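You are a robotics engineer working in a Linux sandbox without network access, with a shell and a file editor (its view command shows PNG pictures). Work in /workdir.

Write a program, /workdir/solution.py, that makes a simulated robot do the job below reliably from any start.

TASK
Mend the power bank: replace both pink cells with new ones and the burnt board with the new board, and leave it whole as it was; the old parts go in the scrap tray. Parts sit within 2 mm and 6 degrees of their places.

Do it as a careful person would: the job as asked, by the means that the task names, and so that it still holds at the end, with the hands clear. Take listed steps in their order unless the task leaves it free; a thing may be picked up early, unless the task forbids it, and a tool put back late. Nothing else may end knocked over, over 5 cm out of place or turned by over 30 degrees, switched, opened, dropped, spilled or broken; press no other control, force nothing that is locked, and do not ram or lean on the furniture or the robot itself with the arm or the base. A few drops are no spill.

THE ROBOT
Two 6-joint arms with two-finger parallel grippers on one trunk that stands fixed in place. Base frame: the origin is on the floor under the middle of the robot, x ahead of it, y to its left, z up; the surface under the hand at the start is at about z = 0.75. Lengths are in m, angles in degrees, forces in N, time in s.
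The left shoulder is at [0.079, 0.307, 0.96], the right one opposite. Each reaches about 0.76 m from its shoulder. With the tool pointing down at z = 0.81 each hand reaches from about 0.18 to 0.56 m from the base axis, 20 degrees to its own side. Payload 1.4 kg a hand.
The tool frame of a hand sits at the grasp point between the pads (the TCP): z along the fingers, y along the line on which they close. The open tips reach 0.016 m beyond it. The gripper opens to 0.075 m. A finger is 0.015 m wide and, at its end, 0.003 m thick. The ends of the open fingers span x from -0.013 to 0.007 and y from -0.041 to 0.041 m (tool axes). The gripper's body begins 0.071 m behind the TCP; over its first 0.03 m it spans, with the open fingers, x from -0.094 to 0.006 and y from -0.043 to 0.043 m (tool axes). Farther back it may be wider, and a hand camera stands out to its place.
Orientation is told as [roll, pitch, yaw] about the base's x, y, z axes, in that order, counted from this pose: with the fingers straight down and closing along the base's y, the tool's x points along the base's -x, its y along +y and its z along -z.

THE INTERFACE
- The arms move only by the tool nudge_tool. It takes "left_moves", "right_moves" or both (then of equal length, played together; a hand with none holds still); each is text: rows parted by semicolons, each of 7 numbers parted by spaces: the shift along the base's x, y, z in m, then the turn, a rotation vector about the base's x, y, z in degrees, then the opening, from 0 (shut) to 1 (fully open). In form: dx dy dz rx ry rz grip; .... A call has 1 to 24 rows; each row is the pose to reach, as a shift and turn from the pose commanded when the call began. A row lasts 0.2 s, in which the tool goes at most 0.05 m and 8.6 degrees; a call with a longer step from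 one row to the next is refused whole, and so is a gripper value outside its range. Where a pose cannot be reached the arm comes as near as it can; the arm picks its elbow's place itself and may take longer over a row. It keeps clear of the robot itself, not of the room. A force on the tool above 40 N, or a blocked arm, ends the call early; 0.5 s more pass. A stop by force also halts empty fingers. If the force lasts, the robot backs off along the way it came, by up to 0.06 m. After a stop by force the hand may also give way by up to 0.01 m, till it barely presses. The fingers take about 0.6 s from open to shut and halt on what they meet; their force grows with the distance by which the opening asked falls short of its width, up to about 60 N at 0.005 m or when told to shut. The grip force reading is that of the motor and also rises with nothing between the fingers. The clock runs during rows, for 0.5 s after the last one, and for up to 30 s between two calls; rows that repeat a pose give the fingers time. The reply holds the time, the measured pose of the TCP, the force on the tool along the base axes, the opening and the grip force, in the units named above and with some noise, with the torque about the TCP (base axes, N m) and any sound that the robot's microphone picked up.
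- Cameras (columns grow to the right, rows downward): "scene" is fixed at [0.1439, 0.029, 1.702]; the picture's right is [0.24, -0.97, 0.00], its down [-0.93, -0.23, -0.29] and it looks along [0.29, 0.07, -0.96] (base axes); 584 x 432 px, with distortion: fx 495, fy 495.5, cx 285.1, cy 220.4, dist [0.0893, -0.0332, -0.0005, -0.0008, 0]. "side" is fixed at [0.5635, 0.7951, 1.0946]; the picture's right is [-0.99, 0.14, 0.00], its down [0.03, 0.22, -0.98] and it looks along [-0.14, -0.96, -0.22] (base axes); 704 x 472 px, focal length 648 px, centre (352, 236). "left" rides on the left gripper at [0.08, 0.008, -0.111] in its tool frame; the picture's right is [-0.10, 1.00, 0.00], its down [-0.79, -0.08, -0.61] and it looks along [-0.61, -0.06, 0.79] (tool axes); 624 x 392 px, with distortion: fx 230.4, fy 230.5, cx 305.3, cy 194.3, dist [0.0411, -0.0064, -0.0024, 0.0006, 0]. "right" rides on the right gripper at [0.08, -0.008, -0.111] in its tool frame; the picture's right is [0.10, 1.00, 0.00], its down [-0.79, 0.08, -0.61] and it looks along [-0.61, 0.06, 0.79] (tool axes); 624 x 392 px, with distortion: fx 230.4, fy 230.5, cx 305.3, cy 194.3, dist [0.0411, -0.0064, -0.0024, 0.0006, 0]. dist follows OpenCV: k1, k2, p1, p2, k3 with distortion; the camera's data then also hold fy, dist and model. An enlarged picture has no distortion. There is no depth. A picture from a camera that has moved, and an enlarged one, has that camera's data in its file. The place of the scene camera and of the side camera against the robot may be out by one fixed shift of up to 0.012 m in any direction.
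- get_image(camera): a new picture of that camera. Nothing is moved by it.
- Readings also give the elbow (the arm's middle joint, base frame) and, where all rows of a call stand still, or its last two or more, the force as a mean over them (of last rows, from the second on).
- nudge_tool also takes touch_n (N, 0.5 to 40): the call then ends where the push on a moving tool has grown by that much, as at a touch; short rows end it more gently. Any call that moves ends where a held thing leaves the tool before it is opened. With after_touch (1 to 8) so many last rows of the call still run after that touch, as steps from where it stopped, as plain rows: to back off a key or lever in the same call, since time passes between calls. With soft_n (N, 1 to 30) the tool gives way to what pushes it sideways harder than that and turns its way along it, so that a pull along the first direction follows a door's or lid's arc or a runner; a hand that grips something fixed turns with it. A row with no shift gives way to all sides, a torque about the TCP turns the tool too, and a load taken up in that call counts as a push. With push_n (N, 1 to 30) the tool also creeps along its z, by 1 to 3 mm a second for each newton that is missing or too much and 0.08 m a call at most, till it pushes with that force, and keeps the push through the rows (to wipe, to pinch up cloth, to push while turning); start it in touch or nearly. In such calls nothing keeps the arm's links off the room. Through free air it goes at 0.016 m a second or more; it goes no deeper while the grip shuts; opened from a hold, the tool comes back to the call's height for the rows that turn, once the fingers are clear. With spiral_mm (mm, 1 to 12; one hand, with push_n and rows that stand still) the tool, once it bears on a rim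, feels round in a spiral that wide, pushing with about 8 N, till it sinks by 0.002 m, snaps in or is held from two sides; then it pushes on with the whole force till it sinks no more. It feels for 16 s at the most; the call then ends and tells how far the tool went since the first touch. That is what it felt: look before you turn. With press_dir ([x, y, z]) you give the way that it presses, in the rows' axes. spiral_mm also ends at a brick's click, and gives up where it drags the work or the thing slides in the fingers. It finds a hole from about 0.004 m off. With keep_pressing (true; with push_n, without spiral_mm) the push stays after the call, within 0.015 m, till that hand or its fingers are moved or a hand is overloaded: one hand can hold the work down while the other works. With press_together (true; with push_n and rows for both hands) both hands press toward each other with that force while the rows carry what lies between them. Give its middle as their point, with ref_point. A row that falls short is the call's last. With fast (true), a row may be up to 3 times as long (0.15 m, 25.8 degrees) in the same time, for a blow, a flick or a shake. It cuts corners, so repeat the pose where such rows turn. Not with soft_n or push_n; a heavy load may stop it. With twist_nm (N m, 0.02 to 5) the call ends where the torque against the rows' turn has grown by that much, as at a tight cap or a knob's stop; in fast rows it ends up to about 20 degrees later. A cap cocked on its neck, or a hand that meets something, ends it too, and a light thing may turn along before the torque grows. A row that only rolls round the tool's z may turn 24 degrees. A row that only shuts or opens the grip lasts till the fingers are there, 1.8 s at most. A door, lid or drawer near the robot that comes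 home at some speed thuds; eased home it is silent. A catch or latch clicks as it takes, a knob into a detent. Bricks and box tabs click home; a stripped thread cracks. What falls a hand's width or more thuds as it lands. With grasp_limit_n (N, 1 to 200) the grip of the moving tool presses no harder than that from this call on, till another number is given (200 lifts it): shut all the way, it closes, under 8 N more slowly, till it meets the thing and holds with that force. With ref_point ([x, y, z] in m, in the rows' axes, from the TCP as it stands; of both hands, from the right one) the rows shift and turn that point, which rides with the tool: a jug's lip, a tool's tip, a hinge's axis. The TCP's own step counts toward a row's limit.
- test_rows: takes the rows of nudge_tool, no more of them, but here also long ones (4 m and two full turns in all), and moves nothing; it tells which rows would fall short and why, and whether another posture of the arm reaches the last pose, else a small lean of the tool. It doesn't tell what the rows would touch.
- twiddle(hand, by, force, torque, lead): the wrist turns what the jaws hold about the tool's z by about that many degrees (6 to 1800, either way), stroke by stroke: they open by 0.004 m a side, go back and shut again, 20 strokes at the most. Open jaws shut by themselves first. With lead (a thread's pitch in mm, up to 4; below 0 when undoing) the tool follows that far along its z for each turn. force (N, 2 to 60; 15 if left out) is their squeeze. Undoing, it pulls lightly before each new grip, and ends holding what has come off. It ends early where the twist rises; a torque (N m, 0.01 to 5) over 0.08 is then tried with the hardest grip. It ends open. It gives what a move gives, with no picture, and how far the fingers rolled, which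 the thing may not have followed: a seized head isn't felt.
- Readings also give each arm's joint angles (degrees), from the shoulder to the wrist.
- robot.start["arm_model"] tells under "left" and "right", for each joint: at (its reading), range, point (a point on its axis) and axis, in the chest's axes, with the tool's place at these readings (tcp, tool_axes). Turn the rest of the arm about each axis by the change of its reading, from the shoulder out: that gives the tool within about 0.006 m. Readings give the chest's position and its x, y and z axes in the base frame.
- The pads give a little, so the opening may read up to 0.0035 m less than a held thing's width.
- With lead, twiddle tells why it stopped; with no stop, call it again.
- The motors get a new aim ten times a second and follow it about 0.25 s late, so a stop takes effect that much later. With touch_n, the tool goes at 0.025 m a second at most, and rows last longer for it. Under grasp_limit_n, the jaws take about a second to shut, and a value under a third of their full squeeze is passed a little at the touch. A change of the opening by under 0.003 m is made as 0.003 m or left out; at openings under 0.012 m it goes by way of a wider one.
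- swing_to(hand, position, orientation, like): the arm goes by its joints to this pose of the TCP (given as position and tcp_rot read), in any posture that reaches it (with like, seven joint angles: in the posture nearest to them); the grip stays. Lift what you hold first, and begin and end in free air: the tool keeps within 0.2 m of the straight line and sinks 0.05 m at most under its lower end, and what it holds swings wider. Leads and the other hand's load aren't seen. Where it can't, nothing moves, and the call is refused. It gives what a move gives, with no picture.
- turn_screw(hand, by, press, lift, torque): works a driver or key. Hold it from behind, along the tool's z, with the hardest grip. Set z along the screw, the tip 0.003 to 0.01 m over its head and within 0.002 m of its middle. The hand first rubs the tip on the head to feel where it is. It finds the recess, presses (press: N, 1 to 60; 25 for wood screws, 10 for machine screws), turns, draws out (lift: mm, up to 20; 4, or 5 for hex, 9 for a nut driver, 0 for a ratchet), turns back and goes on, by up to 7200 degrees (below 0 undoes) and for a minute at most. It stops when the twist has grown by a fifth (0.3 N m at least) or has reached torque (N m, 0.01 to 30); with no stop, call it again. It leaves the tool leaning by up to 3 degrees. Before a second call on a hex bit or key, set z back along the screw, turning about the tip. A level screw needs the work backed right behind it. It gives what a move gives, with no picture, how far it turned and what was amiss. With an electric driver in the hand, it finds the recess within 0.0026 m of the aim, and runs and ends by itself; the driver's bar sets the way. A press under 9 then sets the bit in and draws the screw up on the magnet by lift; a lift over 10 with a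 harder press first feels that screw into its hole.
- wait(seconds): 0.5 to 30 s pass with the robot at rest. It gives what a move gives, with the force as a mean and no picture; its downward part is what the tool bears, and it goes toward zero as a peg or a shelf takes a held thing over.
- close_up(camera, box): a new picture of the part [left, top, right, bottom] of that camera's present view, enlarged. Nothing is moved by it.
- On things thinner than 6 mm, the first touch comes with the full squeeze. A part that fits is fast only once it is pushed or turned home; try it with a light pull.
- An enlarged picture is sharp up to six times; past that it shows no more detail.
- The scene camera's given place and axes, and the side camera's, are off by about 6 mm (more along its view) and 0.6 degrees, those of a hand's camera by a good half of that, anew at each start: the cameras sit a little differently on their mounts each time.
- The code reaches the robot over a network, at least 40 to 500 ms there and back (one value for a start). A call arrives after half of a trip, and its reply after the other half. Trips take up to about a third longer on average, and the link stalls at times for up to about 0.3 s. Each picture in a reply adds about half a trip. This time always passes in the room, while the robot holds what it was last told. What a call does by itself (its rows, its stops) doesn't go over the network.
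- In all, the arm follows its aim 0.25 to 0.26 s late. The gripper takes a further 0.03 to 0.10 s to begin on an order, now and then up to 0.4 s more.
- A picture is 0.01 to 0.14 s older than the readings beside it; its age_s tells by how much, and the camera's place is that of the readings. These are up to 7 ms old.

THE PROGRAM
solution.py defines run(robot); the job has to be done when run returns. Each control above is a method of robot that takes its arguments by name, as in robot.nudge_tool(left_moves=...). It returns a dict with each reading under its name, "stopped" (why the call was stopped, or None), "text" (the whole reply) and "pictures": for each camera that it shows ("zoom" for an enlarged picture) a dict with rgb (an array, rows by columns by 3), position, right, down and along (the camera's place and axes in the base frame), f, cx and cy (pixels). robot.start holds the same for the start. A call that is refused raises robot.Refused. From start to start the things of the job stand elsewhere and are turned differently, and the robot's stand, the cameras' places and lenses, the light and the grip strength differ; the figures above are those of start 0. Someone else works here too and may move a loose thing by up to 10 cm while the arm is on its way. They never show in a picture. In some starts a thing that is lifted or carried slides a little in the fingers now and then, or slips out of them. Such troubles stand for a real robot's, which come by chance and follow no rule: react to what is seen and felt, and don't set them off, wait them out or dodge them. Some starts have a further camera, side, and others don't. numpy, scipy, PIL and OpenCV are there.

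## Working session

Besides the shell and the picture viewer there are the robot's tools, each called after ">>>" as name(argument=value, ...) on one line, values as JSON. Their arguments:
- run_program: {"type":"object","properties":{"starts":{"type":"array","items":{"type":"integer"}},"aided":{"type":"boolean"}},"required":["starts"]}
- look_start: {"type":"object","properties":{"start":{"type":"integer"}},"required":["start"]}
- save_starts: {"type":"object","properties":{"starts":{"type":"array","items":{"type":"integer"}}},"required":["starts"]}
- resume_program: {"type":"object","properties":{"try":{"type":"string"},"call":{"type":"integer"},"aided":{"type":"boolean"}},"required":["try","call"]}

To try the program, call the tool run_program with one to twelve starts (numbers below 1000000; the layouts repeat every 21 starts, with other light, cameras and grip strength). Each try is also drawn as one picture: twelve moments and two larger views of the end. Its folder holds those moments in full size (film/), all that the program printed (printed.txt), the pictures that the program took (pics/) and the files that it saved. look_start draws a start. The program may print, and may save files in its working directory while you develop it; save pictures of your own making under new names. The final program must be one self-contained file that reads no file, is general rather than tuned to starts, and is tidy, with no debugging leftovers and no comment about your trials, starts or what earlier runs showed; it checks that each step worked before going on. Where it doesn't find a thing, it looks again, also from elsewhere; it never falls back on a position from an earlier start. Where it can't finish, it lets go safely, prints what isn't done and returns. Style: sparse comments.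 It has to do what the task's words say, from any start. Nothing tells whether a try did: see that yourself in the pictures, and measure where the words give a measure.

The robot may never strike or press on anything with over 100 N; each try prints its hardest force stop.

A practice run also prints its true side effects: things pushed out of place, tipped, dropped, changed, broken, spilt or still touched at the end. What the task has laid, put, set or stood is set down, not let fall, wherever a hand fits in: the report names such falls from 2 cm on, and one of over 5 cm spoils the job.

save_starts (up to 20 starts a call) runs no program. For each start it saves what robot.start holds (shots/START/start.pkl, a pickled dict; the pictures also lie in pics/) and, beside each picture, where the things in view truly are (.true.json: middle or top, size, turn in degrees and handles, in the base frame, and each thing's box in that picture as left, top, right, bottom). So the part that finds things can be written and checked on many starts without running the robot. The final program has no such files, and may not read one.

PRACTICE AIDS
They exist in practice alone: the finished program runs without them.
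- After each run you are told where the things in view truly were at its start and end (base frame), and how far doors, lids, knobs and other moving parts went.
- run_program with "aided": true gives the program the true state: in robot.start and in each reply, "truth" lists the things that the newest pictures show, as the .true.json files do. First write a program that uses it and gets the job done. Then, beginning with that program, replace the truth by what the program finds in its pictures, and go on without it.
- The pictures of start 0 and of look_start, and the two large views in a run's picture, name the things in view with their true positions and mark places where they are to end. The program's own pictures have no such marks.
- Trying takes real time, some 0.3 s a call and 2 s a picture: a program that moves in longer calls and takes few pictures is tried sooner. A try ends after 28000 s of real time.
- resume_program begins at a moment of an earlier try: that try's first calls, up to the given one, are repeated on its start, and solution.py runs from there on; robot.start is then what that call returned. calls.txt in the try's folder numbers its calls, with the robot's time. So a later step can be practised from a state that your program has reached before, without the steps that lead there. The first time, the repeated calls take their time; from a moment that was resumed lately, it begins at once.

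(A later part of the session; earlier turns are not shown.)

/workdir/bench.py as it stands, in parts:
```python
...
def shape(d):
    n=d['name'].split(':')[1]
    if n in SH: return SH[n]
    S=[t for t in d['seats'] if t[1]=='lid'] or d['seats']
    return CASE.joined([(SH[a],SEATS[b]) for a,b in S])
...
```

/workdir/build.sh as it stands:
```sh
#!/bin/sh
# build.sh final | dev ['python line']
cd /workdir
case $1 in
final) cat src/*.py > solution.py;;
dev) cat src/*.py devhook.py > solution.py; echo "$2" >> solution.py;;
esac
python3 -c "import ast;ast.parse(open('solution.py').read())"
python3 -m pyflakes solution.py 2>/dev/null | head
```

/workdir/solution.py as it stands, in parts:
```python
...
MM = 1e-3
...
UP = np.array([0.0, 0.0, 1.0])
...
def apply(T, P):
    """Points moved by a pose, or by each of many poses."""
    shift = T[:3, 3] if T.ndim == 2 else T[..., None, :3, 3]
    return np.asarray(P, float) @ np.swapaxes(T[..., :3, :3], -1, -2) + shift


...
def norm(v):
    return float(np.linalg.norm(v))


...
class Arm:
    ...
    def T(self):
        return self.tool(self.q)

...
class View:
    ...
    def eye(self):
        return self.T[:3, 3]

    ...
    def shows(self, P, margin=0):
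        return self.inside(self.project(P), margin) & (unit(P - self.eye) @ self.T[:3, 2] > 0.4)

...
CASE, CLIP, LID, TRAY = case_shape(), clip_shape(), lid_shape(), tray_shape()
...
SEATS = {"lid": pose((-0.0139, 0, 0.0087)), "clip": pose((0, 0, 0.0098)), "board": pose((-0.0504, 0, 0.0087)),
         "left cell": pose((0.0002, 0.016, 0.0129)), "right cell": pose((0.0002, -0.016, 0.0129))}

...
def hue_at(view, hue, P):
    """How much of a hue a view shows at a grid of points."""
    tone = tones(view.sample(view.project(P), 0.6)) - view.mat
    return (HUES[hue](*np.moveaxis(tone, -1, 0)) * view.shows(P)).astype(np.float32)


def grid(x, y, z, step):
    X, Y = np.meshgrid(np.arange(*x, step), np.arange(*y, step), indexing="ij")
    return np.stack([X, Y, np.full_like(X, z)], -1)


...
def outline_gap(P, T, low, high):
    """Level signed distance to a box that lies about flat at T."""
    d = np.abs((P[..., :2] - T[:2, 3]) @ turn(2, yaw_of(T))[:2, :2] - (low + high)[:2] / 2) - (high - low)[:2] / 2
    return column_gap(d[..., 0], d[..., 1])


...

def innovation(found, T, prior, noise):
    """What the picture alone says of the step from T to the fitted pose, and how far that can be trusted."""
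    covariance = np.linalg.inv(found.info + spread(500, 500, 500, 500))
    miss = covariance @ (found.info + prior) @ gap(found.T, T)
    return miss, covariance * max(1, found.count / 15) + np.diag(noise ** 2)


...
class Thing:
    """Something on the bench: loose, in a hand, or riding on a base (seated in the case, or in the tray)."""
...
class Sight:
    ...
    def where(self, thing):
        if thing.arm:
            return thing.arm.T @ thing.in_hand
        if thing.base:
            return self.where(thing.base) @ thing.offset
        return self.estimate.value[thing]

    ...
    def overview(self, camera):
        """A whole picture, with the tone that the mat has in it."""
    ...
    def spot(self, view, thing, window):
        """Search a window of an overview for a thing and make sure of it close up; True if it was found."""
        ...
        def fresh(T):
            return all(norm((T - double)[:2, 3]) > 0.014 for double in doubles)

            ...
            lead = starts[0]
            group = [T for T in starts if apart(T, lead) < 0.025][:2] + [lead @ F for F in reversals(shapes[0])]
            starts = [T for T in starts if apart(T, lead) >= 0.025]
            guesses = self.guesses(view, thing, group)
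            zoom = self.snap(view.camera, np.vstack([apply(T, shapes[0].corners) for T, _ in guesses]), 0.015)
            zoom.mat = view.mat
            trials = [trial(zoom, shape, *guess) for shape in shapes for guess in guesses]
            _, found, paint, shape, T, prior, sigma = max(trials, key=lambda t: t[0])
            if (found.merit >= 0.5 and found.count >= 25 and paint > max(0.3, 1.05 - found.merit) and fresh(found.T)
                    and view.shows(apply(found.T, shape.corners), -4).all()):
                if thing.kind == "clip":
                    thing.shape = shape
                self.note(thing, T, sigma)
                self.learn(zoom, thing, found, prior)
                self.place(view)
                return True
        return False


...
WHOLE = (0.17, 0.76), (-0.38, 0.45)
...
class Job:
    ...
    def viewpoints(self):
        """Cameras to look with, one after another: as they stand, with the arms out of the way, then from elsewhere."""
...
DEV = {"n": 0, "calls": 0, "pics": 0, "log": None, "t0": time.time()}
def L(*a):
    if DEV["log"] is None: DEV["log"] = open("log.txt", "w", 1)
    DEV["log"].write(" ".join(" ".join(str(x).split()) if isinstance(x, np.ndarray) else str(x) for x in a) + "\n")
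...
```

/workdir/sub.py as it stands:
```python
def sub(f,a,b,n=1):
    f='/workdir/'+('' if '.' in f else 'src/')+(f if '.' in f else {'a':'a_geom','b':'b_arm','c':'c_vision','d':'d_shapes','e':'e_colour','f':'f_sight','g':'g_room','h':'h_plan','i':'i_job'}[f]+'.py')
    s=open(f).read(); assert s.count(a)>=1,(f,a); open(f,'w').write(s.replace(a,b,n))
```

```bash
cd /workdir && python3 - <<'EOF'
from sub import sub
sub('f', '''def innovation(found, T, prior, noise):''', '''def spill(view, shape, T):
    """How much of a shape's hue goes on beyond its sides, as it does round a part of something larger."""
    P = grid(*np.c_[shape.low - 0.016, shape.high + 0.016][:2], 0.0, 3 * MM).reshape(-1, 3)
    P = P[outline_gap(P, np.eye(4), shape.low, shape.high) > 6 * MM]
    return hue_at(view, shape.paint[0][0], apply(T, np.array([P, P + shape.high * UP]))).min(0).mean()


def convincing(view, shape, found, paint):
    """Whether a fit is the thing itself, whole in the view."""
    return (found.merit >= 0.5 and found.count >= 25 and paint > max(0.3, 1.05 - found.merit)
            and view.shows(apply(found.T, shape.corners), -4).all()
            and not (shape is TRAY and spill(view, shape, found.T) > 0.06))


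def innovation(found, T, prior, noise):''')
sub('f', '''            if (found.merit >= 0.5 and found.count >= 25 and paint > max(0.3, 1.05 - found.merit) and fresh(found.T)
                    and view.shows(apply(found.T, shape.corners), -4).all()):
''', '''            if fresh(found.T) and convincing(view, shape, found, paint):
''')
EOF
cat > probe.py <<'EOF'
_conv = convincing
def probe_conv(view, shape, found, paint):
    j = DEV["job"]; th = DEV["probe"]
    known = [(norm((j.sight.where(t) - found.T)[:2, 3]) * 1e3, t.name) for t in j.sight.things if not t.lost]
    d, name = min(known); same = min([k[0] for k in known if k[1] == th.name] or [999])
    L("PROBE", view.camera, th.name.replace(" ", "_"), "ok" if _conv(view, shape, found, paint) else "no", "%.2f %d %.2f %.2f" % (found.merit, found.count, paint, spill(view, shape, found.T)),
      "same %.0f" % same, "near %.0f" % d, name.replace(" ", "_"), "f%d" % DEV["n"], *(found.T[:3, 3] * 1e3).round())
    return False
def probe_work(self):
    global convincing
    convincing = probe_conv
    for camera in self.viewpoints():
        view = self.sight.overview(camera)
        for t in (self.tray, self.case, self.lid, self.clip, self.old["left cell"], self.old["board"], self.new["left cell"], self.new["board"]):
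            if t is self.case: DEV["probe"] = t; self.sight.spot(view, t, WHOLE); continue
            th = DEV["probe"] = Thing(t.name, t.kind, t.shape)
            was = [(o, o.lost) for o in self.sight.things]
            self.sight.spot(view, th, WHOLE)
    self.undone = lambda: []
Job.work = probe_work
EOF
./build.sh dev 'DEV["keep"]=1'; cat probe.py >> solution.py; rm -f runs/066*/s*.pkl; df -h . | tail -1
```

```text
/dev/vda        252G   26G   56G  32% /
```

```bash
cd /workdir && sed -i 's/if t is self.case: DEV/if t in (self.case, self.tray): DEV/' probe.py && ./build.sh dev 'DEV["keep"]=1'; cat probe.py >> solution.py
```

```text
(no output)
```

>>> run_program(starts=[185,157,204,205,207,208,210,211,212,213], aided=true)

```text
start 185: the program ran to its end; ended at 282 s after 197 calls; force stops 0; side effects: none; picture: runs/070_start185/film.png
truly, at the start (base frame, m): power bank case middle [0.55, 0.118, 0.763], turned -47.0 degrees; new board middle [0.489, 0.03, 0.766], turned -45.0 degrees; new green cell middle [0.342, 0.031, 0.759], turned -42.0 degrees; new green cell middle [0.675, 0.042, 0.759], turned -68.0 degrees; white power bank lid middle [0.541, 0.128, 0.768], turned -47.0 degrees; burnt board middle [0.516, 0.155, 0.763], turned -47.0 degrees; scrap tray top [0.638, -0.13, 0.754], turned -57.0 degrees; clear beaker middle [0.382, 0.389, 0.853], turned -45.0 degrees; antistatic brush middle [0.26, 0.401, 0.804], turned -41.0 degrees; blue opening pick middle [0.462, 0.3, 0.75], turned -36.0 degrees; blue opening pick middle [0.49, 0.329, 0.75], turned -55.0 degrees; grey tool pot middle [0.467, 0.453, 0.84], turned -45.0 degrees; white spares tray middle [0.453, 0.05, 0.756], turned -45.0 degrees; blue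 opening pick middle [0.518, 0.357, 0.75], turned -50.0 degrees; water-damaged green board middle [0.289, 0.495, 0.802], turned -41.0 degrees; bath start key middle [0.428, 0.533, 0.85], slid to -0.0 (shut 0.0, open 0.002)
truly, at the end (base frame, m): power bank case middle [0.55, 0.118, 0.763], turned -47.0 degrees; new board middle [0.489, 0.03, 0.766], turned -45.0 degrees; new green cell middle [0.342, 0.031, 0.759], turned -42.0 degrees; new green cell middle [0.675, 0.042, 0.759], turned -68.0 degrees; white power bank lid middle [0.541, 0.128, 0.768], turned -47.0 degrees; scrap tray top [0.638, -0.13, 0.754], turned -57.0 degrees; clear beaker middle [0.382, 0.389, 0.853], turned -45.0 degrees; antistatic brush middle [0.26, 0.401, 0.804], turned -41.0 degrees; water-damaged green board middle [0.289, 0.495, 0.802], turned -41.0 degrees; kitchen scale tare button middle [0.176, 0.523, 0.819], slid to -0.0 (shut 0.0, open 0.002); grey tool pot middle [0.467, 0.453, 0.84], turned -45.0 degrees; bath start key middle [0.428, 0.533, 0.85], slid to -0.0 (shut 0.0, open 0.002); bath lid middle [0.465, 0.607, 0.915], turned to -0.0 degrees (shut 0.0, open 105.0); kitchen scale middle [0.198, 0.622, 0.809], turned -45.0 degrees; blue opening pick middle [0.462, 0.3, 0.75], turned -36.0 degrees; ultrasonic bath middle [0.461, 0.603, 0.855], turned -45.0 degrees
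truly, parts that move: bath start key slides from 0 (shut) to 2 (open) mm: -0 at the start, -0 to -0 on the way, -0 at the end; bath lid turns from 0 (shut) to 105 (open) degrees: -0 at the start, -0 to -0 on the way, -0 at the end; kitchen scale tare button slides from 0 (shut) to 2 (open) mm: -0 at the start, -0 to -0 on the way, -0 at the end
The power bank is mended.
troubles 0 calls 197 pics 171 real 826 cpu 160

start 157: the program ran to its end; ended at 311 s after 208 calls; force stops 0; side effects: none; picture: runs/070_start157/film.png
truly, at the start (base frame, m): power bank case middle [0.461, -0.065, 0.763], turned -79.0 degrees; new board middle [0.495, 0.056, 0.766], turned -83.0 degrees; new green cell middle [0.597, 0.2, 0.759], turned 167.0 degrees; new green cell middle [0.606, 0.088, 0.759], turned -60.0 degrees; white power bank lid middle [0.458, -0.052, 0.768], turned -79.0 degrees; burnt board middle [0.451, -0.015, 0.763], turned -79.0 degrees; scrap tray top [0.635, -0.092, 0.754], turned -38.0 degrees; white spares tray middle [0.478, 0.095, 0.756], turned -83.0 degrees; antistatic brush middle [0.618, 0.499, 0.804], turned -86.0 degrees; red scrap tray middle [0.635, -0.092, 0.765], turned -38.0 degrees; clear beaker middle [0.695, 0.405, 0.853], turned -90.0 degrees
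truly, at the end (base frame, m): power bank case middle [0.461, -0.065, 0.763], turned -79.0 degrees; new board middle [0.495, 0.056, 0.766], turned -83.0 degrees; new green cell middle [0.597, 0.2, 0.759], turned 167.0 degrees; new green cell middle [0.606, 0.088, 0.759], turned -60.0 degrees; white power bank lid middle [0.458, -0.052, 0.768], turned -79.0 degrees; scrap tray top [0.635, -0.092, 0.754], turned -38.0 degrees
The power bank is mended.
troubles 0 calls 208 pics 179 real 836 cpu 167

start 204: the program ran to its end; ended at 265 s after 217 calls; force stops 0; side effects: none; picture: runs/070_start204/film.png
truly, at the start (base frame, m): power bank case middle [0.342, 0.027, 0.763], turned -131.0 degrees; new board middle [0.427, 0.14, 0.766], turned -89.0 degrees; new green cell middle [0.505, -0.012, 0.759], turned -37.0 degrees; new green cell middle [0.282, 0.271, 0.759], turned -120.0 degrees; white power bank lid middle [0.351, 0.037, 0.768], turned -131.0 degrees; scrap tray top [0.355, -0.115, 0.754], turned -90.0 degrees; white spares tray middle [0.414, 0.18, 0.756], turned -89.0 degrees; red scrap tray middle [0.355, -0.115, 0.765], turned -90.0 degrees; warmer switch middle [0.537, 0.164, 0.783], slid to -0.0 (shut 0.0, open 0.016); screen warmer middle [0.62, 0.23, 0.785], turned -90.0 degrees; blue bottle cap middle [0.588, -0.271, 1.061], turned -50.0 degrees; large water bottle middle [0.588, -0.271, 0.907], turned -50.0 degrees; blue opening pick middle [0.539, 0.385, 0.75], turned -81.0 degrees; blue opening pick middle [0.579, 0.386, 0.75], turned -100.0 degrees
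truly, at the end (base frame, m): power bank case middle [0.342, 0.027, 0.763], turned -131.0 degrees; new board middle [0.427, 0.14, 0.766], turned -89.0 degrees; new green cell middle [0.505, -0.012, 0.759], turned -37.0 degrees; new green cell middle [0.282, 0.271, 0.759], turned -120.0 degrees; white power bank lid middle [0.351, 0.037, 0.768], turned -131.0 degrees; scrap tray top [0.355, -0.115, 0.754], turned -90.0 degrees; blue bottle cap middle [0.588, -0.271, 1.061], turned -50.0 degrees; large water bottle middle [0.588, -0.271, 0.907], turned -50.0 degrees; clear beaker middle [0.545, 0.505, 0.853], turned -90.0 degrees; white spares tray middle [0.414, 0.18, 0.756], turned -89.0 degrees; red scrap tray middle [0.355, -0.115, 0.765], turned -90.0 degrees; antistatic brush middle [0.468, 0.599, 0.804], turned -86.0 degrees
truly, parts that move: warmer switch slides from 0 (shut) to 16 (open) mm: -0 at the start, -0 to -0 on the way, -0 at the end
The power bank is mended.
troubles 0 calls 217 pics 192 real 827 cpu 164

start 205: the program ran to its end; ended at 328 s after 224 calls; force stops 0; side effects: none; picture: runs/070_start205/film.png
truly, at the start (base frame, m): power bank case middle [0.328, -0.071, 0.763], turned -116.0 degrees; new board middle [0.369, 0.133, 0.766], turned -92.0 degrees; new green cell middle [0.465, 0.132, 0.759], turned 110.0 degrees; new green cell middle [0.226, 0.059, 0.759], turned 35.0 degrees; white power bank lid middle [0.334, -0.058, 0.768], turned -116.0 degrees; scrap tray top [0.305, -0.215, 0.754], turned -90.0 degrees; red scrap tray middle [0.305, -0.215, 0.765], turned -90.0 degrees; large water bottle middle [0.538, -0.371, 0.907], turned -50.0 degrees; white spares tray middle [0.358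, 0.174, 0.756], turned -92.0 degrees; warmer switch middle [0.487, 0.064, 0.783], slid to 0.0 (shut 0.0, open 0.016); screen warmer middle [0.57, 0.13, 0.785], turned -90.0 degrees; blue opening pick middle [0.489, 0.285, 0.75], turned -81.0 degrees; white glue spreader middle [0.65, -0.111, 0.753], turned -82.0 degrees; blue opening pick middle [0.529, 0.286, 0.75], turned -100.0 degrees
truly, at the end (base frame, m): power bank case middle [0.328, -0.071, 0.763], turned -116.0 degrees; new board middle [0.369, 0.133, 0.766], turned -92.0 degrees; new green cell middle [0.465, 0.132, 0.759], turned 110.0 degrees; new green cell middle [0.226, 0.059, 0.759], turned 35.0 degrees; white power bank lid middle [0.334, -0.058, 0.768], turned -116.0 degrees; scrap tray top [0.305, -0.215, 0.754], turned -90.0 degrees; blue bottle cap middle [0.538, -0.371, 1.061], turned -50.0 degrees; large water bottle middle [0.538, -0.371, 0.907], turned -50.0 degrees; clear beaker middle [0.495, 0.405, 0.853], turned -90.0 degrees; antistatic brush middle [0.418, 0.499, 0.804], turned -86.0 degrees; red scrap tray middle [0.305, -0.215, 0.765], turned -90.0 degrees; white spares tray middle [0.358, 0.174, 0.756], turned -92.0 degrees; blue opening pick middle [0.489, 0.285, 0.75], turned -81.0 degrees; grey tool pot middle [0.6, 0.39, 0.84], turned -90.0 degrees
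truly, parts that move: warmer switch slides from 0 (shut) to 16 (open) mm: 0 at the start, 0 to 0 on the way, 0 at the end
The power bank is mended.
troubles 0 calls 224 pics 195 real 841 cpu 165

start 207: the program ran to its end; ended at 284 s after 202 calls; force stops 0; side effects: none; picture: runs/070_start207/film.png
truly, at the start (base frame, m): power bank case middle [0.378, 0.004, 0.763], turned -54.0 degrees; new board middle [0.367, 0.125, 0.766], turned -90.0 degrees; new green cell middle [0.464, 0.232, 0.759], turned -93.0 degrees; new green cell middle [0.276, 0.294, 0.759], turned -132.0 degrees; white power bank lid middle [0.37, 0.016, 0.768], turned -54.0 degrees; scrap tray top [0.355, -0.165, 0.754], turned -90.0 degrees; red scrap tray middle [0.355, -0.165, 0.765], turned -90.0 degrees; white spares tray middle [0.355, 0.165, 0.756], turned -90.0 degrees; warmer switch middle [0.537, 0.114, 0.783], slid to -0.0 (shut 0.0, open 0.016); blue bottle cap middle [0.588, -0.321, 1.061], turned -50.0 degrees; large water bottle middle [0.588, -0.321, 0.907], turned -50.0 degrees; screen warmer middle [0.62, 0.18, 0.785], turned -90.0 degrees
truly, at the end (base frame, m): power bank case middle [0.378, 0.004, 0.763], turned -54.0 degrees; new board middle [0.367, 0.125, 0.766], turned -90.0 degrees; new green cell middle [0.464, 0.232, 0.759], turned -93.0 degrees; new green cell middle [0.276, 0.294, 0.759], turned -132.0 degrees; white power bank lid middle [0.37, 0.016, 0.768], turned -54.0 degrees; scrap tray top [0.355, -0.165, 0.754], turned -90.0 degrees; blue bottle cap middle [0.588, -0.321, 1.061], turned -50.0 degrees; large water bottle middle [0.588, -0.321, 0.907], turned -50.0 degrees; red scrap tray middle [0.355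, -0.165, 0.765], turned -90.0 degrees; clear beaker middle [0.545, 0.455, 0.853], turned -90.0 degrees; white spares tray middle [0.355, 0.165, 0.756], turned -90.0 degrees; antistatic brush middle [0.468, 0.549, 0.804], turned -86.0 degrees
truly, parts that move: warmer switch slides from 0 (shut) to 16 (open) mm: -0 at the start, -0 to -0 on the way, -0 at the end
The power bank is mended.
troubles 0 calls 202 pics 175 real 819 cpu 161

start 208: the program ran to its end; ended at 322 s after 203 calls; force stops 0; side effects: none; picture: runs/070_start208/film.png
truly, at the start (base frame, m): power bank case middle [0.45, -0.154, 0.763], turned -103.0 degrees; new board middle [0.282, 0.0, 0.766], turned -115.0 degrees; new green cell middle [0.338, -0.097, 0.759], turned 164.0 degrees; new green cell middle [0.302, 0.243, 0.759], turned -30.0 degrees; white power bank lid middle [0.453, -0.141, 0.768], turned -103.0 degrees; burnt board middle [0.461, -0.105, 0.763], turned -103.0 degrees; scrap tray top [0.305, -0.215, 0.754], turned -90.0 degrees; blue bottle cap middle [0.538, -0.371, 1.061], turned -50.0 degrees; white spares tray middle [0.289, 0.042, 0.756], turned -115.0 degrees; red scrap tray middle [0.305, -0.215, 0.765], turned -90.0 degrees; large water bottle middle [0.538, -0.371, 0.907], turned -50.0 degrees; warmer switch middle [0.487, 0.064, 0.783], slid to -0.0 (shut 0.0, open 0.016); screen warmer middle [0.57, 0.13, 0.785], turned -90.0 degrees; blue opening pick middle [0.488, 0.285, 0.75], turned -81.0 degrees; white glue spreader middle [0.65, -0.11, 0.753], turned -82.0 degrees; clear swing hood middle [0.742, -0.422, 0.943], turned to -0.0 degrees (shut 0.0, open 72.0)
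truly, at the end (base frame, m): power bank case middle [0.45, -0.154, 0.763], turned -103.0 degrees; new board middle [0.282, 0.0, 0.766], turned -115.0 degrees; new green cell middle [0.338, -0.097, 0.759], turned 164.0 degrees; new green cell middle [0.302, 0.243, 0.759], turned -30.0 degrees; white power bank lid middle [0.453, -0.141, 0.768], turned -103.0 degrees; burnt board middle [0.461, -0.105, 0.763], turned -103.0 degrees; scrap tray top [0.305, -0.215, 0.754], turned -90.0 degrees; blue bottle cap middle [0.538, -0.371, 1.061], turned -50.0 degrees; large water bottle middle [0.538, -0.371, 0.907], turned -50.0 degrees; clear beaker middle [0.495, 0.405, 0.853], turned -90.0 degrees; antistatic brush middle [0.418, 0.499, 0.804], turned -86.0 degrees; red scrap tray middle [0.305, -0.215, 0.765], turned -90.0 degrees; blue opening pick middle [0.488, 0.285, 0.75], turned -81.0 degrees; grey tool pot middle [0.6, 0.39, 0.84], turned -90.0 degrees
truly, parts that move: warmer switch slides from 0 (shut) to 16 (open) mm: -0 at the start, -0 to -0 on the way, -0 at the end; clear swing hood turns from 0 (shut) to 72 (open) degrees: -0 at the start, -0 to -0 on the way, -0 at the end
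The power bank is mended.
troubles 0 calls 203 pics 178 real 827 cpu 161

start 210: the program ran to its end; ended at 323 s after 190 calls; force stops 0; side effects: none; picture: runs/070_start210/film.png
truly, at the start (base frame, m): power bank case middle [0.455, -0.157, 0.763], turned -107.0 degrees; new board middle [0.521, 0.118, 0.766], turned -146.0 degrees; new green cell middle [0.629, 0.052, 0.759], turned 116.0 degrees; new green cell middle [0.519, -0.003, 0.759], turned 127.0 degrees; white power bank lid middle [0.46, -0.144, 0.768], turned -107.0 degrees; burnt board middle [0.471, -0.108, 0.763], turned -107.0 degrees; scrap tray top [0.368, -0.04, 0.754], turned -66.0 degrees; large water bottle middle [0.366, -0.395, 0.907], turned -95.0 degrees; blue bottle cap middle [0.366, -0.395, 1.061], turned -95.0 degrees; red scrap tray middle [0.368, -0.04, 0.765], turned -66.0 degrees; clear swing hood middle [0.474, -0.575, 0.943], turned to -0.0 degrees (shut 0.0, open 72.0); blue swing-hood box middle [0.482, -0.583, 0.912], turned -135.0 degrees; tall black gift box lid middle [0.563, -0.543, 0.946], turned -135.0 degrees; tall black gift box middle [0.563, -0.543, 0.92], turned -135.0 degrees; white glue spreader middle [0.629, -0.29, 0.753], turned -127.0 degrees; white spares tray middle [0.547, 0.15, 0.756], turned -146.0 degrees
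truly, at the end (base frame, m): power bank case middle [0.455, -0.157, 0.763], turned -107.0 degrees; new board middle [0.521, 0.118, 0.766], turned -146.0 degrees; new green cell middle [0.629, 0.052, 0.759], turned 116.0 degrees; new green cell middle [0.519, -0.003, 0.759], turned 127.0 degrees; white power bank lid middle [0.46, -0.144, 0.768], turned -107.0 degrees; burnt board middle [0.471, -0.108, 0.763], turned -107.0 degrees; scrap tray top [0.368, -0.04, 0.754], turned -66.0 degrees; blue bottle cap middle [0.366, -0.395, 1.061], turned -95.0 degrees; large water bottle middle [0.366, -0.395, 0.907], turned -95.0 degrees; clear swing hood middle [0.474, -0.575, 0.943], turned to -0.0 degrees (shut 0.0, open 72.0); blue swing-hood box middle [0.482, -0.583, 0.912], turned -135.0 degrees; tall black gift box lid middle [0.563, -0.543, 0.946], turned -135.0 degrees; white lotion bottle cap middle [0.482, -0.68, 1.048], turned -108.0 degrees; steel wristwatch middle [0.35, -0.685, 0.899], turned -107.0 degrees; tall black gift box middle [0.563, -0.543, 0.92], turned -135.0 degrees; pink lip care carton middle [0.533, -0.621, 0.932], turned -115.0 degrees
truly, parts that move: clear swing hood turns from 0 (shut) to 72 (open) degrees: -0 at the start, -0 to -0 on the way, -0 at the end
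The power bank is mended.
troubles 0 calls 190 pics 164 real 766 cpu 140

start 211: the program ran to its end; ended at 285 s after 212 calls; force stops 0; side effects: none; picture: runs/070_start211/film.png
truly, at the start (base frame, m): power bank case middle [0.493, 0.057, 0.763], turned -110.0 degrees; new board middle [0.467, 0.175, 0.766], turned -90.0 degrees; new green cell middle [0.404, -0.022, 0.759], turned -117.0 degrees; new green cell middle [0.518, 0.341, 0.759], turned -25.0 degrees; white power bank lid middle [0.498, 0.07, 0.768], turned -110.0 degrees; burnt board middle [0.511, 0.105, 0.763], turned -110.0 degrees; scrap tray top [0.517, -0.083, 0.754], turned 92.0 degrees; red scrap tray middle [0.517, -0.083, 0.765], turned 92.0 degrees; white spares tray middle [0.455, 0.215, 0.756], turned -90.0 degrees; warmer switch middle [0.637, 0.164, 0.783], slid to -0.0 (shut 0.0, open 0.016); large water bottle middle [0.688, -0.271, 0.907], turned -50.0 degrees; blue bottle cap middle [0.688, -0.271, 1.061], turned -50.0 degrees
truly, at the end (base frame, m): power bank case middle [0.493, 0.057, 0.763], turned -110.0 degrees; new board middle [0.467, 0.175, 0.766], turned -90.0 degrees; new green cell middle [0.404, -0.022, 0.759], turned -117.0 degrees; new green cell middle [0.518, 0.341, 0.759], turned -25.0 degrees; white power bank lid middle [0.498, 0.07, 0.768], turned -110.0 degrees; burnt board middle [0.511, 0.105, 0.763], turned -110.0 degrees; scrap tray top [0.517, -0.083, 0.754], turned 92.0 degrees; white spares tray middle [0.455, 0.215, 0.756], turned -90.0 degrees; blue bottle cap middle [0.688, -0.271, 1.061], turned -50.0 degrees
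truly, parts that move: warmer switch slides from 0 (shut) to 16 (open) mm: -0 at the start, -0 to -0 on the way, -0 at the end
The power bank is mended.
troubles 0 calls 212 pics 184 real 832 cpu 167

start 212: the program ran to its end; ended at 279 s after 220 calls; force stops 0; side effects: none; picture: runs/070_start212/film.png
truly, at the start (base frame, m): power bank case middle [0.376, -0.005, 0.763], turned -123.0 degrees; new board middle [0.374, 0.157, 0.766], turned -112.0 degrees; new green cell middle [0.463, 0.18, 0.759], turned -121.0 degrees; new green cell middle [0.494, 0.058, 0.759], turned -37.0 degrees; white power bank lid middle [0.384, 0.006, 0.768], turned -123.0 degrees; scrap tray top [0.355, -0.165, 0.754], turned -90.0 degrees; red scrap tray middle [0.355, -0.165, 0.765], turned -90.0 degrees; white spares tray middle [0.377, 0.198, 0.756], turned -112.0 degrees; warmer switch middle [0.537, 0.114, 0.783], slid to -0.0 (shut 0.0, open 0.016); large water bottle middle [0.588, -0.321, 0.907], turned -50.0 degrees; screen warmer middle [0.62, 0.18, 0.785], turned -90.0 degrees; blue opening pick middle [0.539, 0.335, 0.75], turned -81.0 degrees; blue opening pick middle [0.579, 0.336, 0.75], turned -100.0 degrees; clear beaker middle [0.545, 0.455, 0.853], turned -90.0 degrees; blue opening pick middle [0.619, 0.336, 0.75], turned -95.0 degrees
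truly, at the end (base frame, m): power bank case middle [0.376, -0.005, 0.763], turned -123.0 degrees; new board middle [0.374, 0.157, 0.766], turned -112.0 degrees; new green cell middle [0.463, 0.18, 0.759], turned -121.0 degrees; new green cell middle [0.494, 0.058, 0.759], turned -37.0 degrees; white power bank lid middle [0.384, 0.006, 0.768], turned -123.0 degrees; scrap tray top [0.355, -0.165, 0.754], turned -90.0 degrees; large water bottle middle [0.588, -0.321, 0.907], turned -50.0 degrees; clear beaker middle [0.545, 0.455, 0.853], turned -90.0 degrees; white spares tray middle [0.377, 0.198, 0.756], turned -112.0 degrees; red scrap tray middle [0.355, -0.165, 0.765], turned -90.0 degrees; antistatic brush middle [0.468, 0.549, 0.804], turned -86.0 degrees
truly, parts that move: warmer switch slides from 0 (shut) to 16 (open) mm: -0 at the start, -0 to -0 on the way, -0 at the end
The power bank is mended.
troubles 0 calls 220 pics 192 real 832 cpu 160

start 213: the program ran to its end; ended at 259 s after 215 calls; force stops 0; side effects: none; picture: runs/070_start213/film.png
truly, at the start (base frame, m): power bank case middle [0.305, 0.038, 0.763], turned -100.0 degrees; new board middle [0.377, 0.202, 0.766], turned -112.0 degrees; new green cell middle [0.367, 0.317, 0.763], turned 39.0 degrees; new green cell middle [0.452, 0.077, 0.759], turned -78.0 degrees; white power bank lid middle [0.308, 0.051, 0.768], turned -100.0 degrees; burnt board middle [0.314, 0.088, 0.763], turned -100.0 degrees; scrap tray top [0.305, -0.115, 0.754], turned -90.0 degrees; red scrap tray middle [0.305, -0.115, 0.765], turned -90.0 degrees; white spares tray middle [0.381, 0.244, 0.756], turned -112.0 degrees; warmer switch middle [0.487, 0.164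, 0.783], slid to -0.0 (shut 0.0, open 0.016); screen warmer middle [0.57, 0.23, 0.785], turned -90.0 degrees; blue opening pick middle [0.489, 0.385, 0.75], turned -81.0 degrees; large water bottle middle [0.538, -0.271, 0.907], turned -50.0 degrees; blue bottle cap middle [0.538, -0.271, 1.061], turned -50.0 degrees; blue opening pick middle [0.529, 0.386, 0.75], turned -100.0 degrees; clear beaker middle [0.495, 0.505, 0.853], turned -90.0 degrees
truly, at the end (base frame, m): power bank case middle [0.305, 0.038, 0.763], turned -100.0 degrees; new board middle [0.377, 0.202, 0.766], turned -112.0 degrees; new green cell middle [0.367, 0.317, 0.763], turned 39.0 degrees; new green cell middle [0.452, 0.077, 0.759], turned -78.0 degrees; white power bank lid middle [0.308, 0.051, 0.768], turned -100.0 degrees; burnt board middle [0.314, 0.088, 0.763], turned -100.0 degrees; scrap tray top [0.305, -0.115, 0.754], turned -90.0 degrees; blue bottle cap middle [0.538, -0.271, 1.061], turned -50.0 degrees; large water bottle middle [0.538, -0.271, 0.907], turned -50.0 degrees; clear beaker middle [0.495, 0.505, 0.853], turned -90.0 degrees; white spares tray middle [0.381, 0.244, 0.756], turned -112.0 degrees; red scrap tray middle [0.305, -0.115, 0.765], turned -90.0 degrees; blue opening pick middle [0.489, 0.385, 0.75], turned -81.0 degrees; warmer switch middle [0.487, 0.164, 0.783], slid to -0.0 (shut 0.0, open 0.016)
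truly, parts that move: warmer switch slides from 0 (shut) to 16 (open) mm: -0 at the start, -0 to -0 on the way, -0 at the end
The power bank is mended.
troubles 0 calls 215 pics 189 real 823 cpu 159
```

```bash
cd /workdir && cat > t38.py <<'EOF'
import glob,collections,sys
rows=[]
for lg in sorted(glob.glob('runs/%s_start*/log.txt'%sys.argv[1])):
    for l in open(lg):
        if l.startswith('PROBE'):
            w=l.split(); rows.append(dict(run=lg.split('/')[1][9:],cam=w[1][0],name=w[2],ok=w[3]=='ok',merit=float(w[4]),count=int(w[5]),paint=float(w[6]),spill=float(w[7]),same=float(w[9]),near=float(w[11]),by=w[12],f=w[13],p=w[14:]))
for name in sorted({r['name'] for r in rows}):
    R=[r for r in rows if r['name']==name]
    true=[r for r in R if r['same']<25]; false=[r for r in R if r['same']>=25]
    print('==',name,len(R),'true',len(true),'ok',sum(r['ok'] for r in true),'false',len(false),'ok',sum(r['ok'] for r in false))
    if name=='scrap_tray': print('  true spill',sorted(r['spill'] for r in true if r['merit']>.5)[-6:],' false spill',sorted((r['spill'],r['merit']) for r in false if r['merit']>.45)[:8])
    false.sort(key=lambda r:-(r['merit']+min(r['paint'],.6)+r['ok']))
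    for r in false[:max(3,sum(r['ok'] for r in false)+1)][:14]: print('  ',r['run'],r['cam'],r['ok'],r['merit'],r['count'],r['paint'],r['spill'],r['near'],r['by'],r['f'],*r['p'])
EOF
python3 t38.py 070
```

```text
== burnt_board 268 true 0 ok 0 false 268 ok 0
   212 r False 0.48 37 0.54 0.14 265.0 scrap_tray f453 570.0 -276.0 758.0
   157 r False 0.43 41 0.58 0.14 268.0 scrap_tray f194 747.0 -334.0 761.0
   204 r False 0.41 39 0.61 0.26 281.0 new_cell f473 689.0 183.0 758.0
== lid 259 true 5 ok 3 false 254 ok 47
   204 l True 0.92 171 0.84 0.01 31.0 lid f380 338.0 54.0 748.0
   212 l True 0.91 119 0.94 0.0 18.0 pink_cell f364 384.0 5.0 756.0
   185 l True 0.9 122 0.97 0.0 10.0 burnt_board f342 528.0 139.0 744.0
   211 r True 0.88 212 0.97 0.01 13.0 burnt_board f422 510.0 78.0 775.0
   212 l True 0.88 132 0.83 0.0 18.0 pink_cell f232 385.0 5.0 758.0
   185 l True 0.85 86 0.95 0.0 10.0 burnt_board f188 528.0 140.0 746.0
   211 r True 0.83 173 0.93 0.04 20.0 burnt_board f285 516.0 74.0 774.0
   204 l True 0.93 194 0.45 0.0 26.0 pink_cell f246 337.0 49.0 747.0
   207 r True 0.73 137 0.97 0.16 167.0 new_cell f275 208.0 157.0 755.0
   207 r True 0.73 136 0.99 0.16 167.0 new_cell f279 208.0 157.0 755.0
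   211 r True 0.71 140 1.0 0.69 375.0 new_cell f426 190.0 -351.0 736.0
   212 r True 0.69 142 0.92 0.14 184.0 new_board f295 190.0 170.0 735.0
   210 l True 0.68 85 0.78 0.22 158.0 new_board f295 482.0 270.0 751.0
   210 s True 0.66 77 0.95 0.43 51.0 new_board f44 570.0 126.0 749.0
== new_board 235 true 12 ok 6 false 223 ok 4
   185 l True 0.75 126 0.74 0.0 28.0 new_board f387 475.0 42.0 753.0
   211 r True 0.65 65 0.74 0.0 33.0 new_board f320 496.0 187.0 772.0
   208 r True 0.54 54 0.73 0.5 304.0 burnt_board f451 708.0 70.0 759.0
   205 r True 0.55 55 0.55 0.48 268.0 new_cell f482 739.0 89.0 744.0
   185 r False 0.5 82 0.71 0.0 35.0 new_board f307 503.0 54.0 777.0
== new_cell 71 true 31 ok 21 false 40 ok 15
   204 l True 0.89 81 0.89 0.0 36.0 new_cell f278 486.0 7.0 741.0
   204 l True 0.89 102 0.99 0.0 32.0 new_cell f411 264.0 284.0 756.0
   204 l True 0.89 80 0.93 0.0 37.0 new_cell f414 490.0 10.0 740.0
   211 r True 0.89 76 0.98 0.0 34.0 new_cell f311 420.0 -14.0 769.0
   207 l True 0.88 78 0.99 0.0 26.0 new_cell f364 264.0 305.0 763.0
   211 r True 0.86 78 0.93 0.0 33.0 new_cell f464 413.0 -11.0 771.0
   185 r True 0.77 90 0.88 0.01 36.0 new_cell f298 354.0 56.0 771.0
   211 r True 0.75 88 0.97 0.17 62.0 new_cell f314 561.0 362.0 768.0
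   185 l True 0.74 69 0.78 0.02 49.0 new_cell f229 643.0 65.0 757.0
   185 r True 0.74 89 0.93 0.17 72.0 new_cell f301 729.0 85.0 752.0
   185 r True 0.72 84 0.93 0.17 68.0 new_cell f304 725.0 83.0 755.0
   207 l True 0.72 64 0.97 0.0 26.0 new_cell f121 263.0 300.0 751.0
   185 l True 0.7 54 0.86 0.02 35.0 new_cell f384 654.0 56.0 747.0
   185 r True 0.7 76 0.88 0.0 32.0 new_cell f435 687.0 63.0 774.0
== pink_cell 232 true 0 ok 0 false 232 ok 0
   213 l False 0.3 29 0.6 0.08 49.0 scrap_tray f254 346.0 -76.0 761.0
   157 r False 0.65 33 0.17 0.0 48.0 scrap_tray f325 675.0 -121.0 764.0
   157 r False 0.67 38 0.1 0.01 62.0 scrap_tray f451 596.0 -134.0 761.0
== power_bank 266 true 59 ok 50 false 207 ok 24
   185 l True 0.94 428 0.73 0.08 14.0 lid f173 537.0 130.0 738.0
   185 l True 0.94 430 0.7 0.08 14.0 lid f177 536.0 130.0 738.0
   185 l True 0.94 384 0.84 0.03 13.0 lid f328 537.0 129.0 735.0
   211 r True 0.93 375 0.86 0.16 18.0 lid f409 505.0 65.0 766.0
   204 l True 0.91 282 0.87 0.45 19.0 pink_cell f368 329.0 43.0 739.0
   211 r True 0.91 347 0.87 0.18 21.0 lid f269 511.0 61.0 765.0
   212 l True 0.91 353 0.8 0.49 9.0 pink_cell f224 377.0 -7.0 750.0
   212 l True 0.9 353 0.8 0.49 9.0 pink_cell f220 377.0 -7.0 750.0
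   204 l True 0.87 342 0.69 0.49 13.0 pink_cell f231 327.0 38.0 739.0
   212 l True 0.76 259 0.57 0.39 27.0 lid f362 390.0 17.0 749.0
   207 l True 0.72 172 0.85 0.5 12.0 burnt_board f195 357.0 45.0 747.0
   207 l True 0.72 177 0.87 0.5 12.0 burnt_board f199 357.0 45.0 747.0
   210 l True 0.71 317 0.76 0.09 26.0 pink_cell f145 455.0 -184.0 764.0
   211 r True 0.69 304 0.6 0.13 13.0 burnt_board f419 516.0 91.0 766.0
== scrap_tray 167 true 45 ok 25 false 122 ok 15
  true spill [0.0, 0.0, 0.0, 0.0, 0.0, 0.0]  false spill [(0.0, 0.46), (0.0, 0.51), (0.0, 0.52), (0.0, 0.52), (0.0, 0.55), (0.0, 0.6), (0.0, 0.61), (0.0, 0.72)]
   185 r True 0.88 140 1.0 0.0 36.0 scrap_tray f246 656.0 -106.0 760.0
   185 r True 0.88 138 1.0 0.0 31.0 scrap_tray f399 654.0 -110.0 752.0
   210 l True 0.88 140 1.0 0.0 28.0 scrap_tray f130 367.0 -67.0 759.0
   211 r True 0.88 140 1.0 0.0 32.0 scrap_tray f403 527.0 -75.0 757.0
   212 l True 0.88 140 1.0 0.0 36.0 scrap_tray f206 362.0 -176.0 742.0
   213 l True 0.88 86 0.76 0.0 217.0 new_cell f362 630.0 215.0 748.0
   157 l True 0.86 78 0.97 0.02 35.0 scrap_tray f206 672.0 -100.0 747.0
   157 l True 0.83 131 1.0 0.0 34.0 scrap_tray f351 673.0 -94.0 743.0
   204 l True 0.72 77 0.78 0.0 231.0 new_board f363 623.0 229.0 748.0
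   207 l True 0.66 85 0.92 0.02 187.0 new_cell f318 650.0 176.0 749.0
   204 l True 0.61 87 0.95 0.0 34.0 scrap_tray f228 337.0 -96.0 745.0
   208 r True 0.52 68 0.62 0.0 279.0 burnt_board f264 614.0 126.0 749.0
   185 l True 0.51 72 0.78 0.0 59.0 scrap_tray f164 613.0 -89.0 753.0
   185 l True 0.51 82 0.86 0.01 79.0 scrap_tray f318 586.0 -85.0 769.0
```

```bash
cd /workdir && cat > fx.py <<'EOF'
# fx.py prefix cols scale start:fit ... : the best of the fits just before each given one
import sys,cv2,re,numpy as np
pre,cols,sc=sys.argv[1],int(sys.argv[2]),float(sys.argv[3]); ims=[]
for a in sys.argv[4:]:
    s,f,m=a.split(':'); f=int(f); d=f'runs/{pre}_start{s}'
    ms={int(x[1]):x[2] for x in (re.match(r'    f(\d+) \w .* (\d\.\d\d) \d+ ',l) for l in open(d+'/log.txt')) if x}
    k=next(i for i in range(f,f-20,-1) if ms.get(i)=='%.2f'%float(m))
    im=cv2.resize(cv2.imread(f'{d}/f{k:04d}.jpg'),(int(624*sc),int(400*sc))); cv2.putText(im,s,(3,im.shape[0]-5),0,.5,(0,255,255)); ims.append(im)
while len(ims)%cols: ims.append(ims[0]*0)
cv2.imwrite('v/a.png',np.vstack([np.hstack(ims[i:i+cols]) for i in range(0,len(ims),cols)]))
EOF
python3 fx.py 070 4 0.62 213:362:.88 204:363:.72 207:318:.66 208:264:.52 207:275:.73 211:426:.71 210:295:.68 210:44:.66 208:451:.54 205:482:.55 211:314:.75 185:301:.74 185:164:.51 212:453:.48 212:295:.69 185:318:.51
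```

```text
(no output)
```

View /workdir/v/a.png

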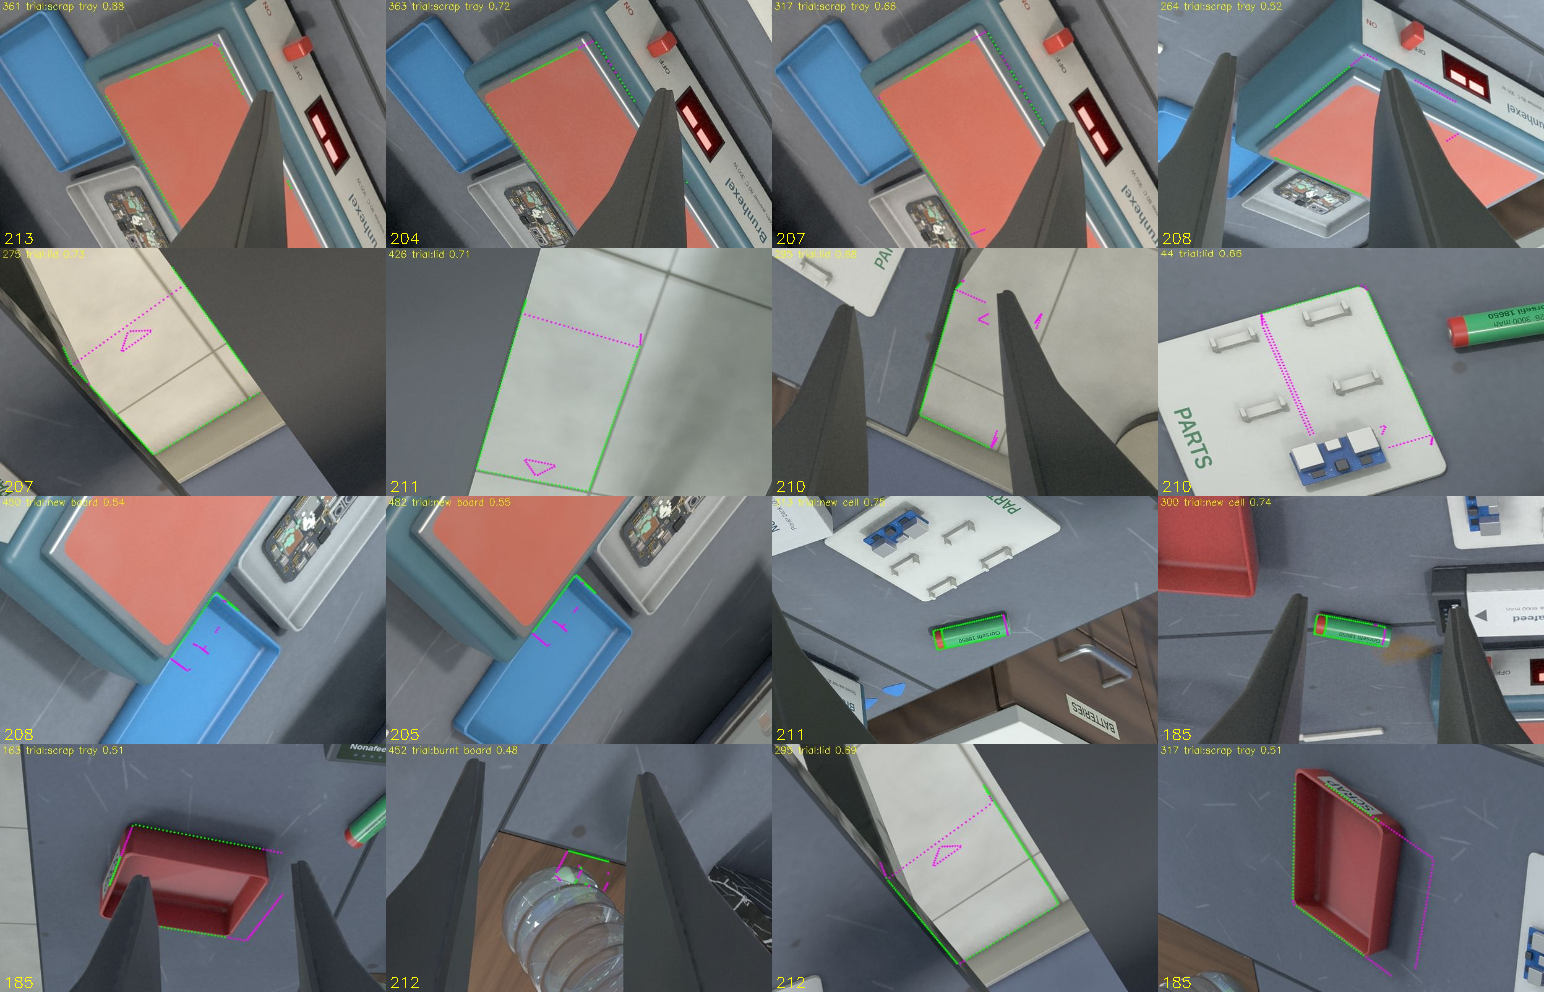

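```bash
cd /workdir && cat > t39.py <<'EOF'
import glob,re,collections
H=collections.defaultdict(list)
for lg in sorted(glob.glob('runs/0[56][0-9]_start*/log.txt')):
    lines=[l for l in open(lg) if not l.startswith(('    wait','  way','    surprise'))]; cur=[]; started=False
    def flush(nxt):
        if cur:
            name=cur[-1][1]; k=9 if 'clip' in name else 3
            g=[c for c in cur[-k:] if c[0]==cur[-1][0]]; b=max(g,key=lambda c:c[2])
            H[name,'later' if started else 'survey','s' if b[0]=='s' else 'h'].append((b[2],b[3],lg.split('/')[1],b[4]))
    for l in lines:
        m=re.match(r'    f(\d+) (\w) trial:(.*) (-?\d\.\d\d) (\d+) ',l)
        if m and (not cur or cur[-1][1]==m[3]): cur.append((m[2],m[3],float(m[4]),int(m[5]),int(m[1]))); continue
        flush(l); cur=[(m[2],m[3],float(m[4]),int(m[5]),int(m[1]))] if m else []
        if l.startswith(('PULL','PICK')): started=True
for k,v in sorted(H.items()):
    v=sorted(x for x in v if x[0]>=0.5)
    print(k,len(v),' '.join('%.2f/%d'%x[:2] for x in v[:9]),'| mincount',sorted(x[1] for x in v)[:4], v[:2] if k[0] in('lid','scrap tray') and v and v[0][0]<.7 else '')
EOF
python3 t39.py
```

```text
('burnt board', 'later', 'h') 6 0.51/87 0.52/53 0.69/125 0.79/157 0.85/155 0.91/169 | mincount [53, 87, 125, 155] 
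('burnt board', 'later', 's') 15 0.50/88 0.50/89 0.51/40 0.51/88 0.52/49 0.52/50 0.53/100 0.54/49 0.56/45 | mincount [40, 45, 49, 49] 
('cell clip', 'later', 'h') 13 0.80/107 0.82/107 0.82/112 0.83/111 0.84/102 0.84/105 0.84/109 0.85/104 0.85/106 | mincount [95, 102, 104, 105] 
('lid', 'later', 'h') 11 0.82/174 0.83/161 0.84/179 0.88/237 0.89/251 0.91/194 0.93/168 0.93/213 0.94/200 | mincount [161, 168, 174, 179] 
('lid', 'later', 's') 4 0.90/163 0.94/172 0.94/200 0.95/252 | mincount [163, 172, 200, 252] 
('lid', 'survey', 'h') 1 0.95/200 | mincount [200] 
('new board', 'later', 'h') 15 0.59/101 0.63/105 0.63/106 0.64/69 0.65/65 0.65/70 0.65/71 0.66/113 0.67/65 | mincount [65, 65, 69, 70] 
('new board', 'survey', 'h') 9 0.57/82 0.59/98 0.59/99 0.64/76 0.65/76 0.65/77 0.65/78 0.66/80 0.70/84 | mincount [76, 76, 77, 78] 
('new board', 'survey', 's') 64 0.50/91 0.58/95 0.61/69 0.61/84 0.62/75 0.62/78 0.62/110 0.63/74 0.63/114 | mincount [69, 74, 75, 75] 
('new cell', 'later', 'h') 16 0.51/62 0.68/69 0.84/98 0.85/99 0.88/74 0.88/89 0.88/92 0.88/102 0.88/103 | mincount [62, 69, 74, 87] 
('new cell', 'later', 's') 5 0.67/82 0.68/84 0.79/70 0.86/101 0.88/97 | mincount [70, 82, 84, 97] 
('new cell', 'survey', 'h') 1 0.51/62 | mincount [62] 
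('new cell', 'survey', 's') 92 0.56/70 0.60/74 0.66/78 0.66/79 0.67/80 0.67/82 0.68/80 0.68/80 0.72/82 | mincount [70, 74, 78, 79] 
('pink cell', 'later', 'h') 9 0.50/42 0.69/76 0.77/96 0.78/89 0.83/87 0.83/96 0.85/99 0.86/91 0.87/80 | mincount [42, 76, 80, 87] 
('pink cell', 'later', 's') 401 0.50/51 0.50/60 0.50/62 0.50/63 0.50/67 0.50/68 0.51/53 0.51/54 0.51/56 | mincount [28, 32, 33, 41] 
('pink cell', 'survey', 's') 1 0.53/54 | mincount [54] 
('power bank', 'later', 'h') 5 0.52/166 0.53/153 0.60/235 0.65/53 0.83/195 | mincount [53, 153, 166, 195] 
('power bank', 'later', 's') 0  | mincount [] 
('power bank', 'survey', 'h') 1 0.83/198 | mincount [198] 
('power bank', 'survey', 's') 92 0.58/92 0.63/126 0.66/123 0.66/124 0.66/140 0.66/140 0.67/130 0.68/143 0.68/163 | mincount [92, 123, 124, 126] 
('scrap tray', 'later', 'h') 2 0.82/85 0.83/131 | mincount [85, 131] 
('scrap tray', 'later', 's') 1 0.77/81 | mincount [81] 
('scrap tray', 'survey', 'h') 1 0.87/139 | mincount [139] 
('scrap tray', 'survey', 's') 91 0.55/87 0.71/112 0.72/115 0.73/119 0.73/119 0.73/125 0.74/117 0.75/121 0.77/122 | mincount [87, 112, 115, 117] [(0.55, 87, '054_start128', 12), (0.71, 112, '069_start185', 10)]
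```

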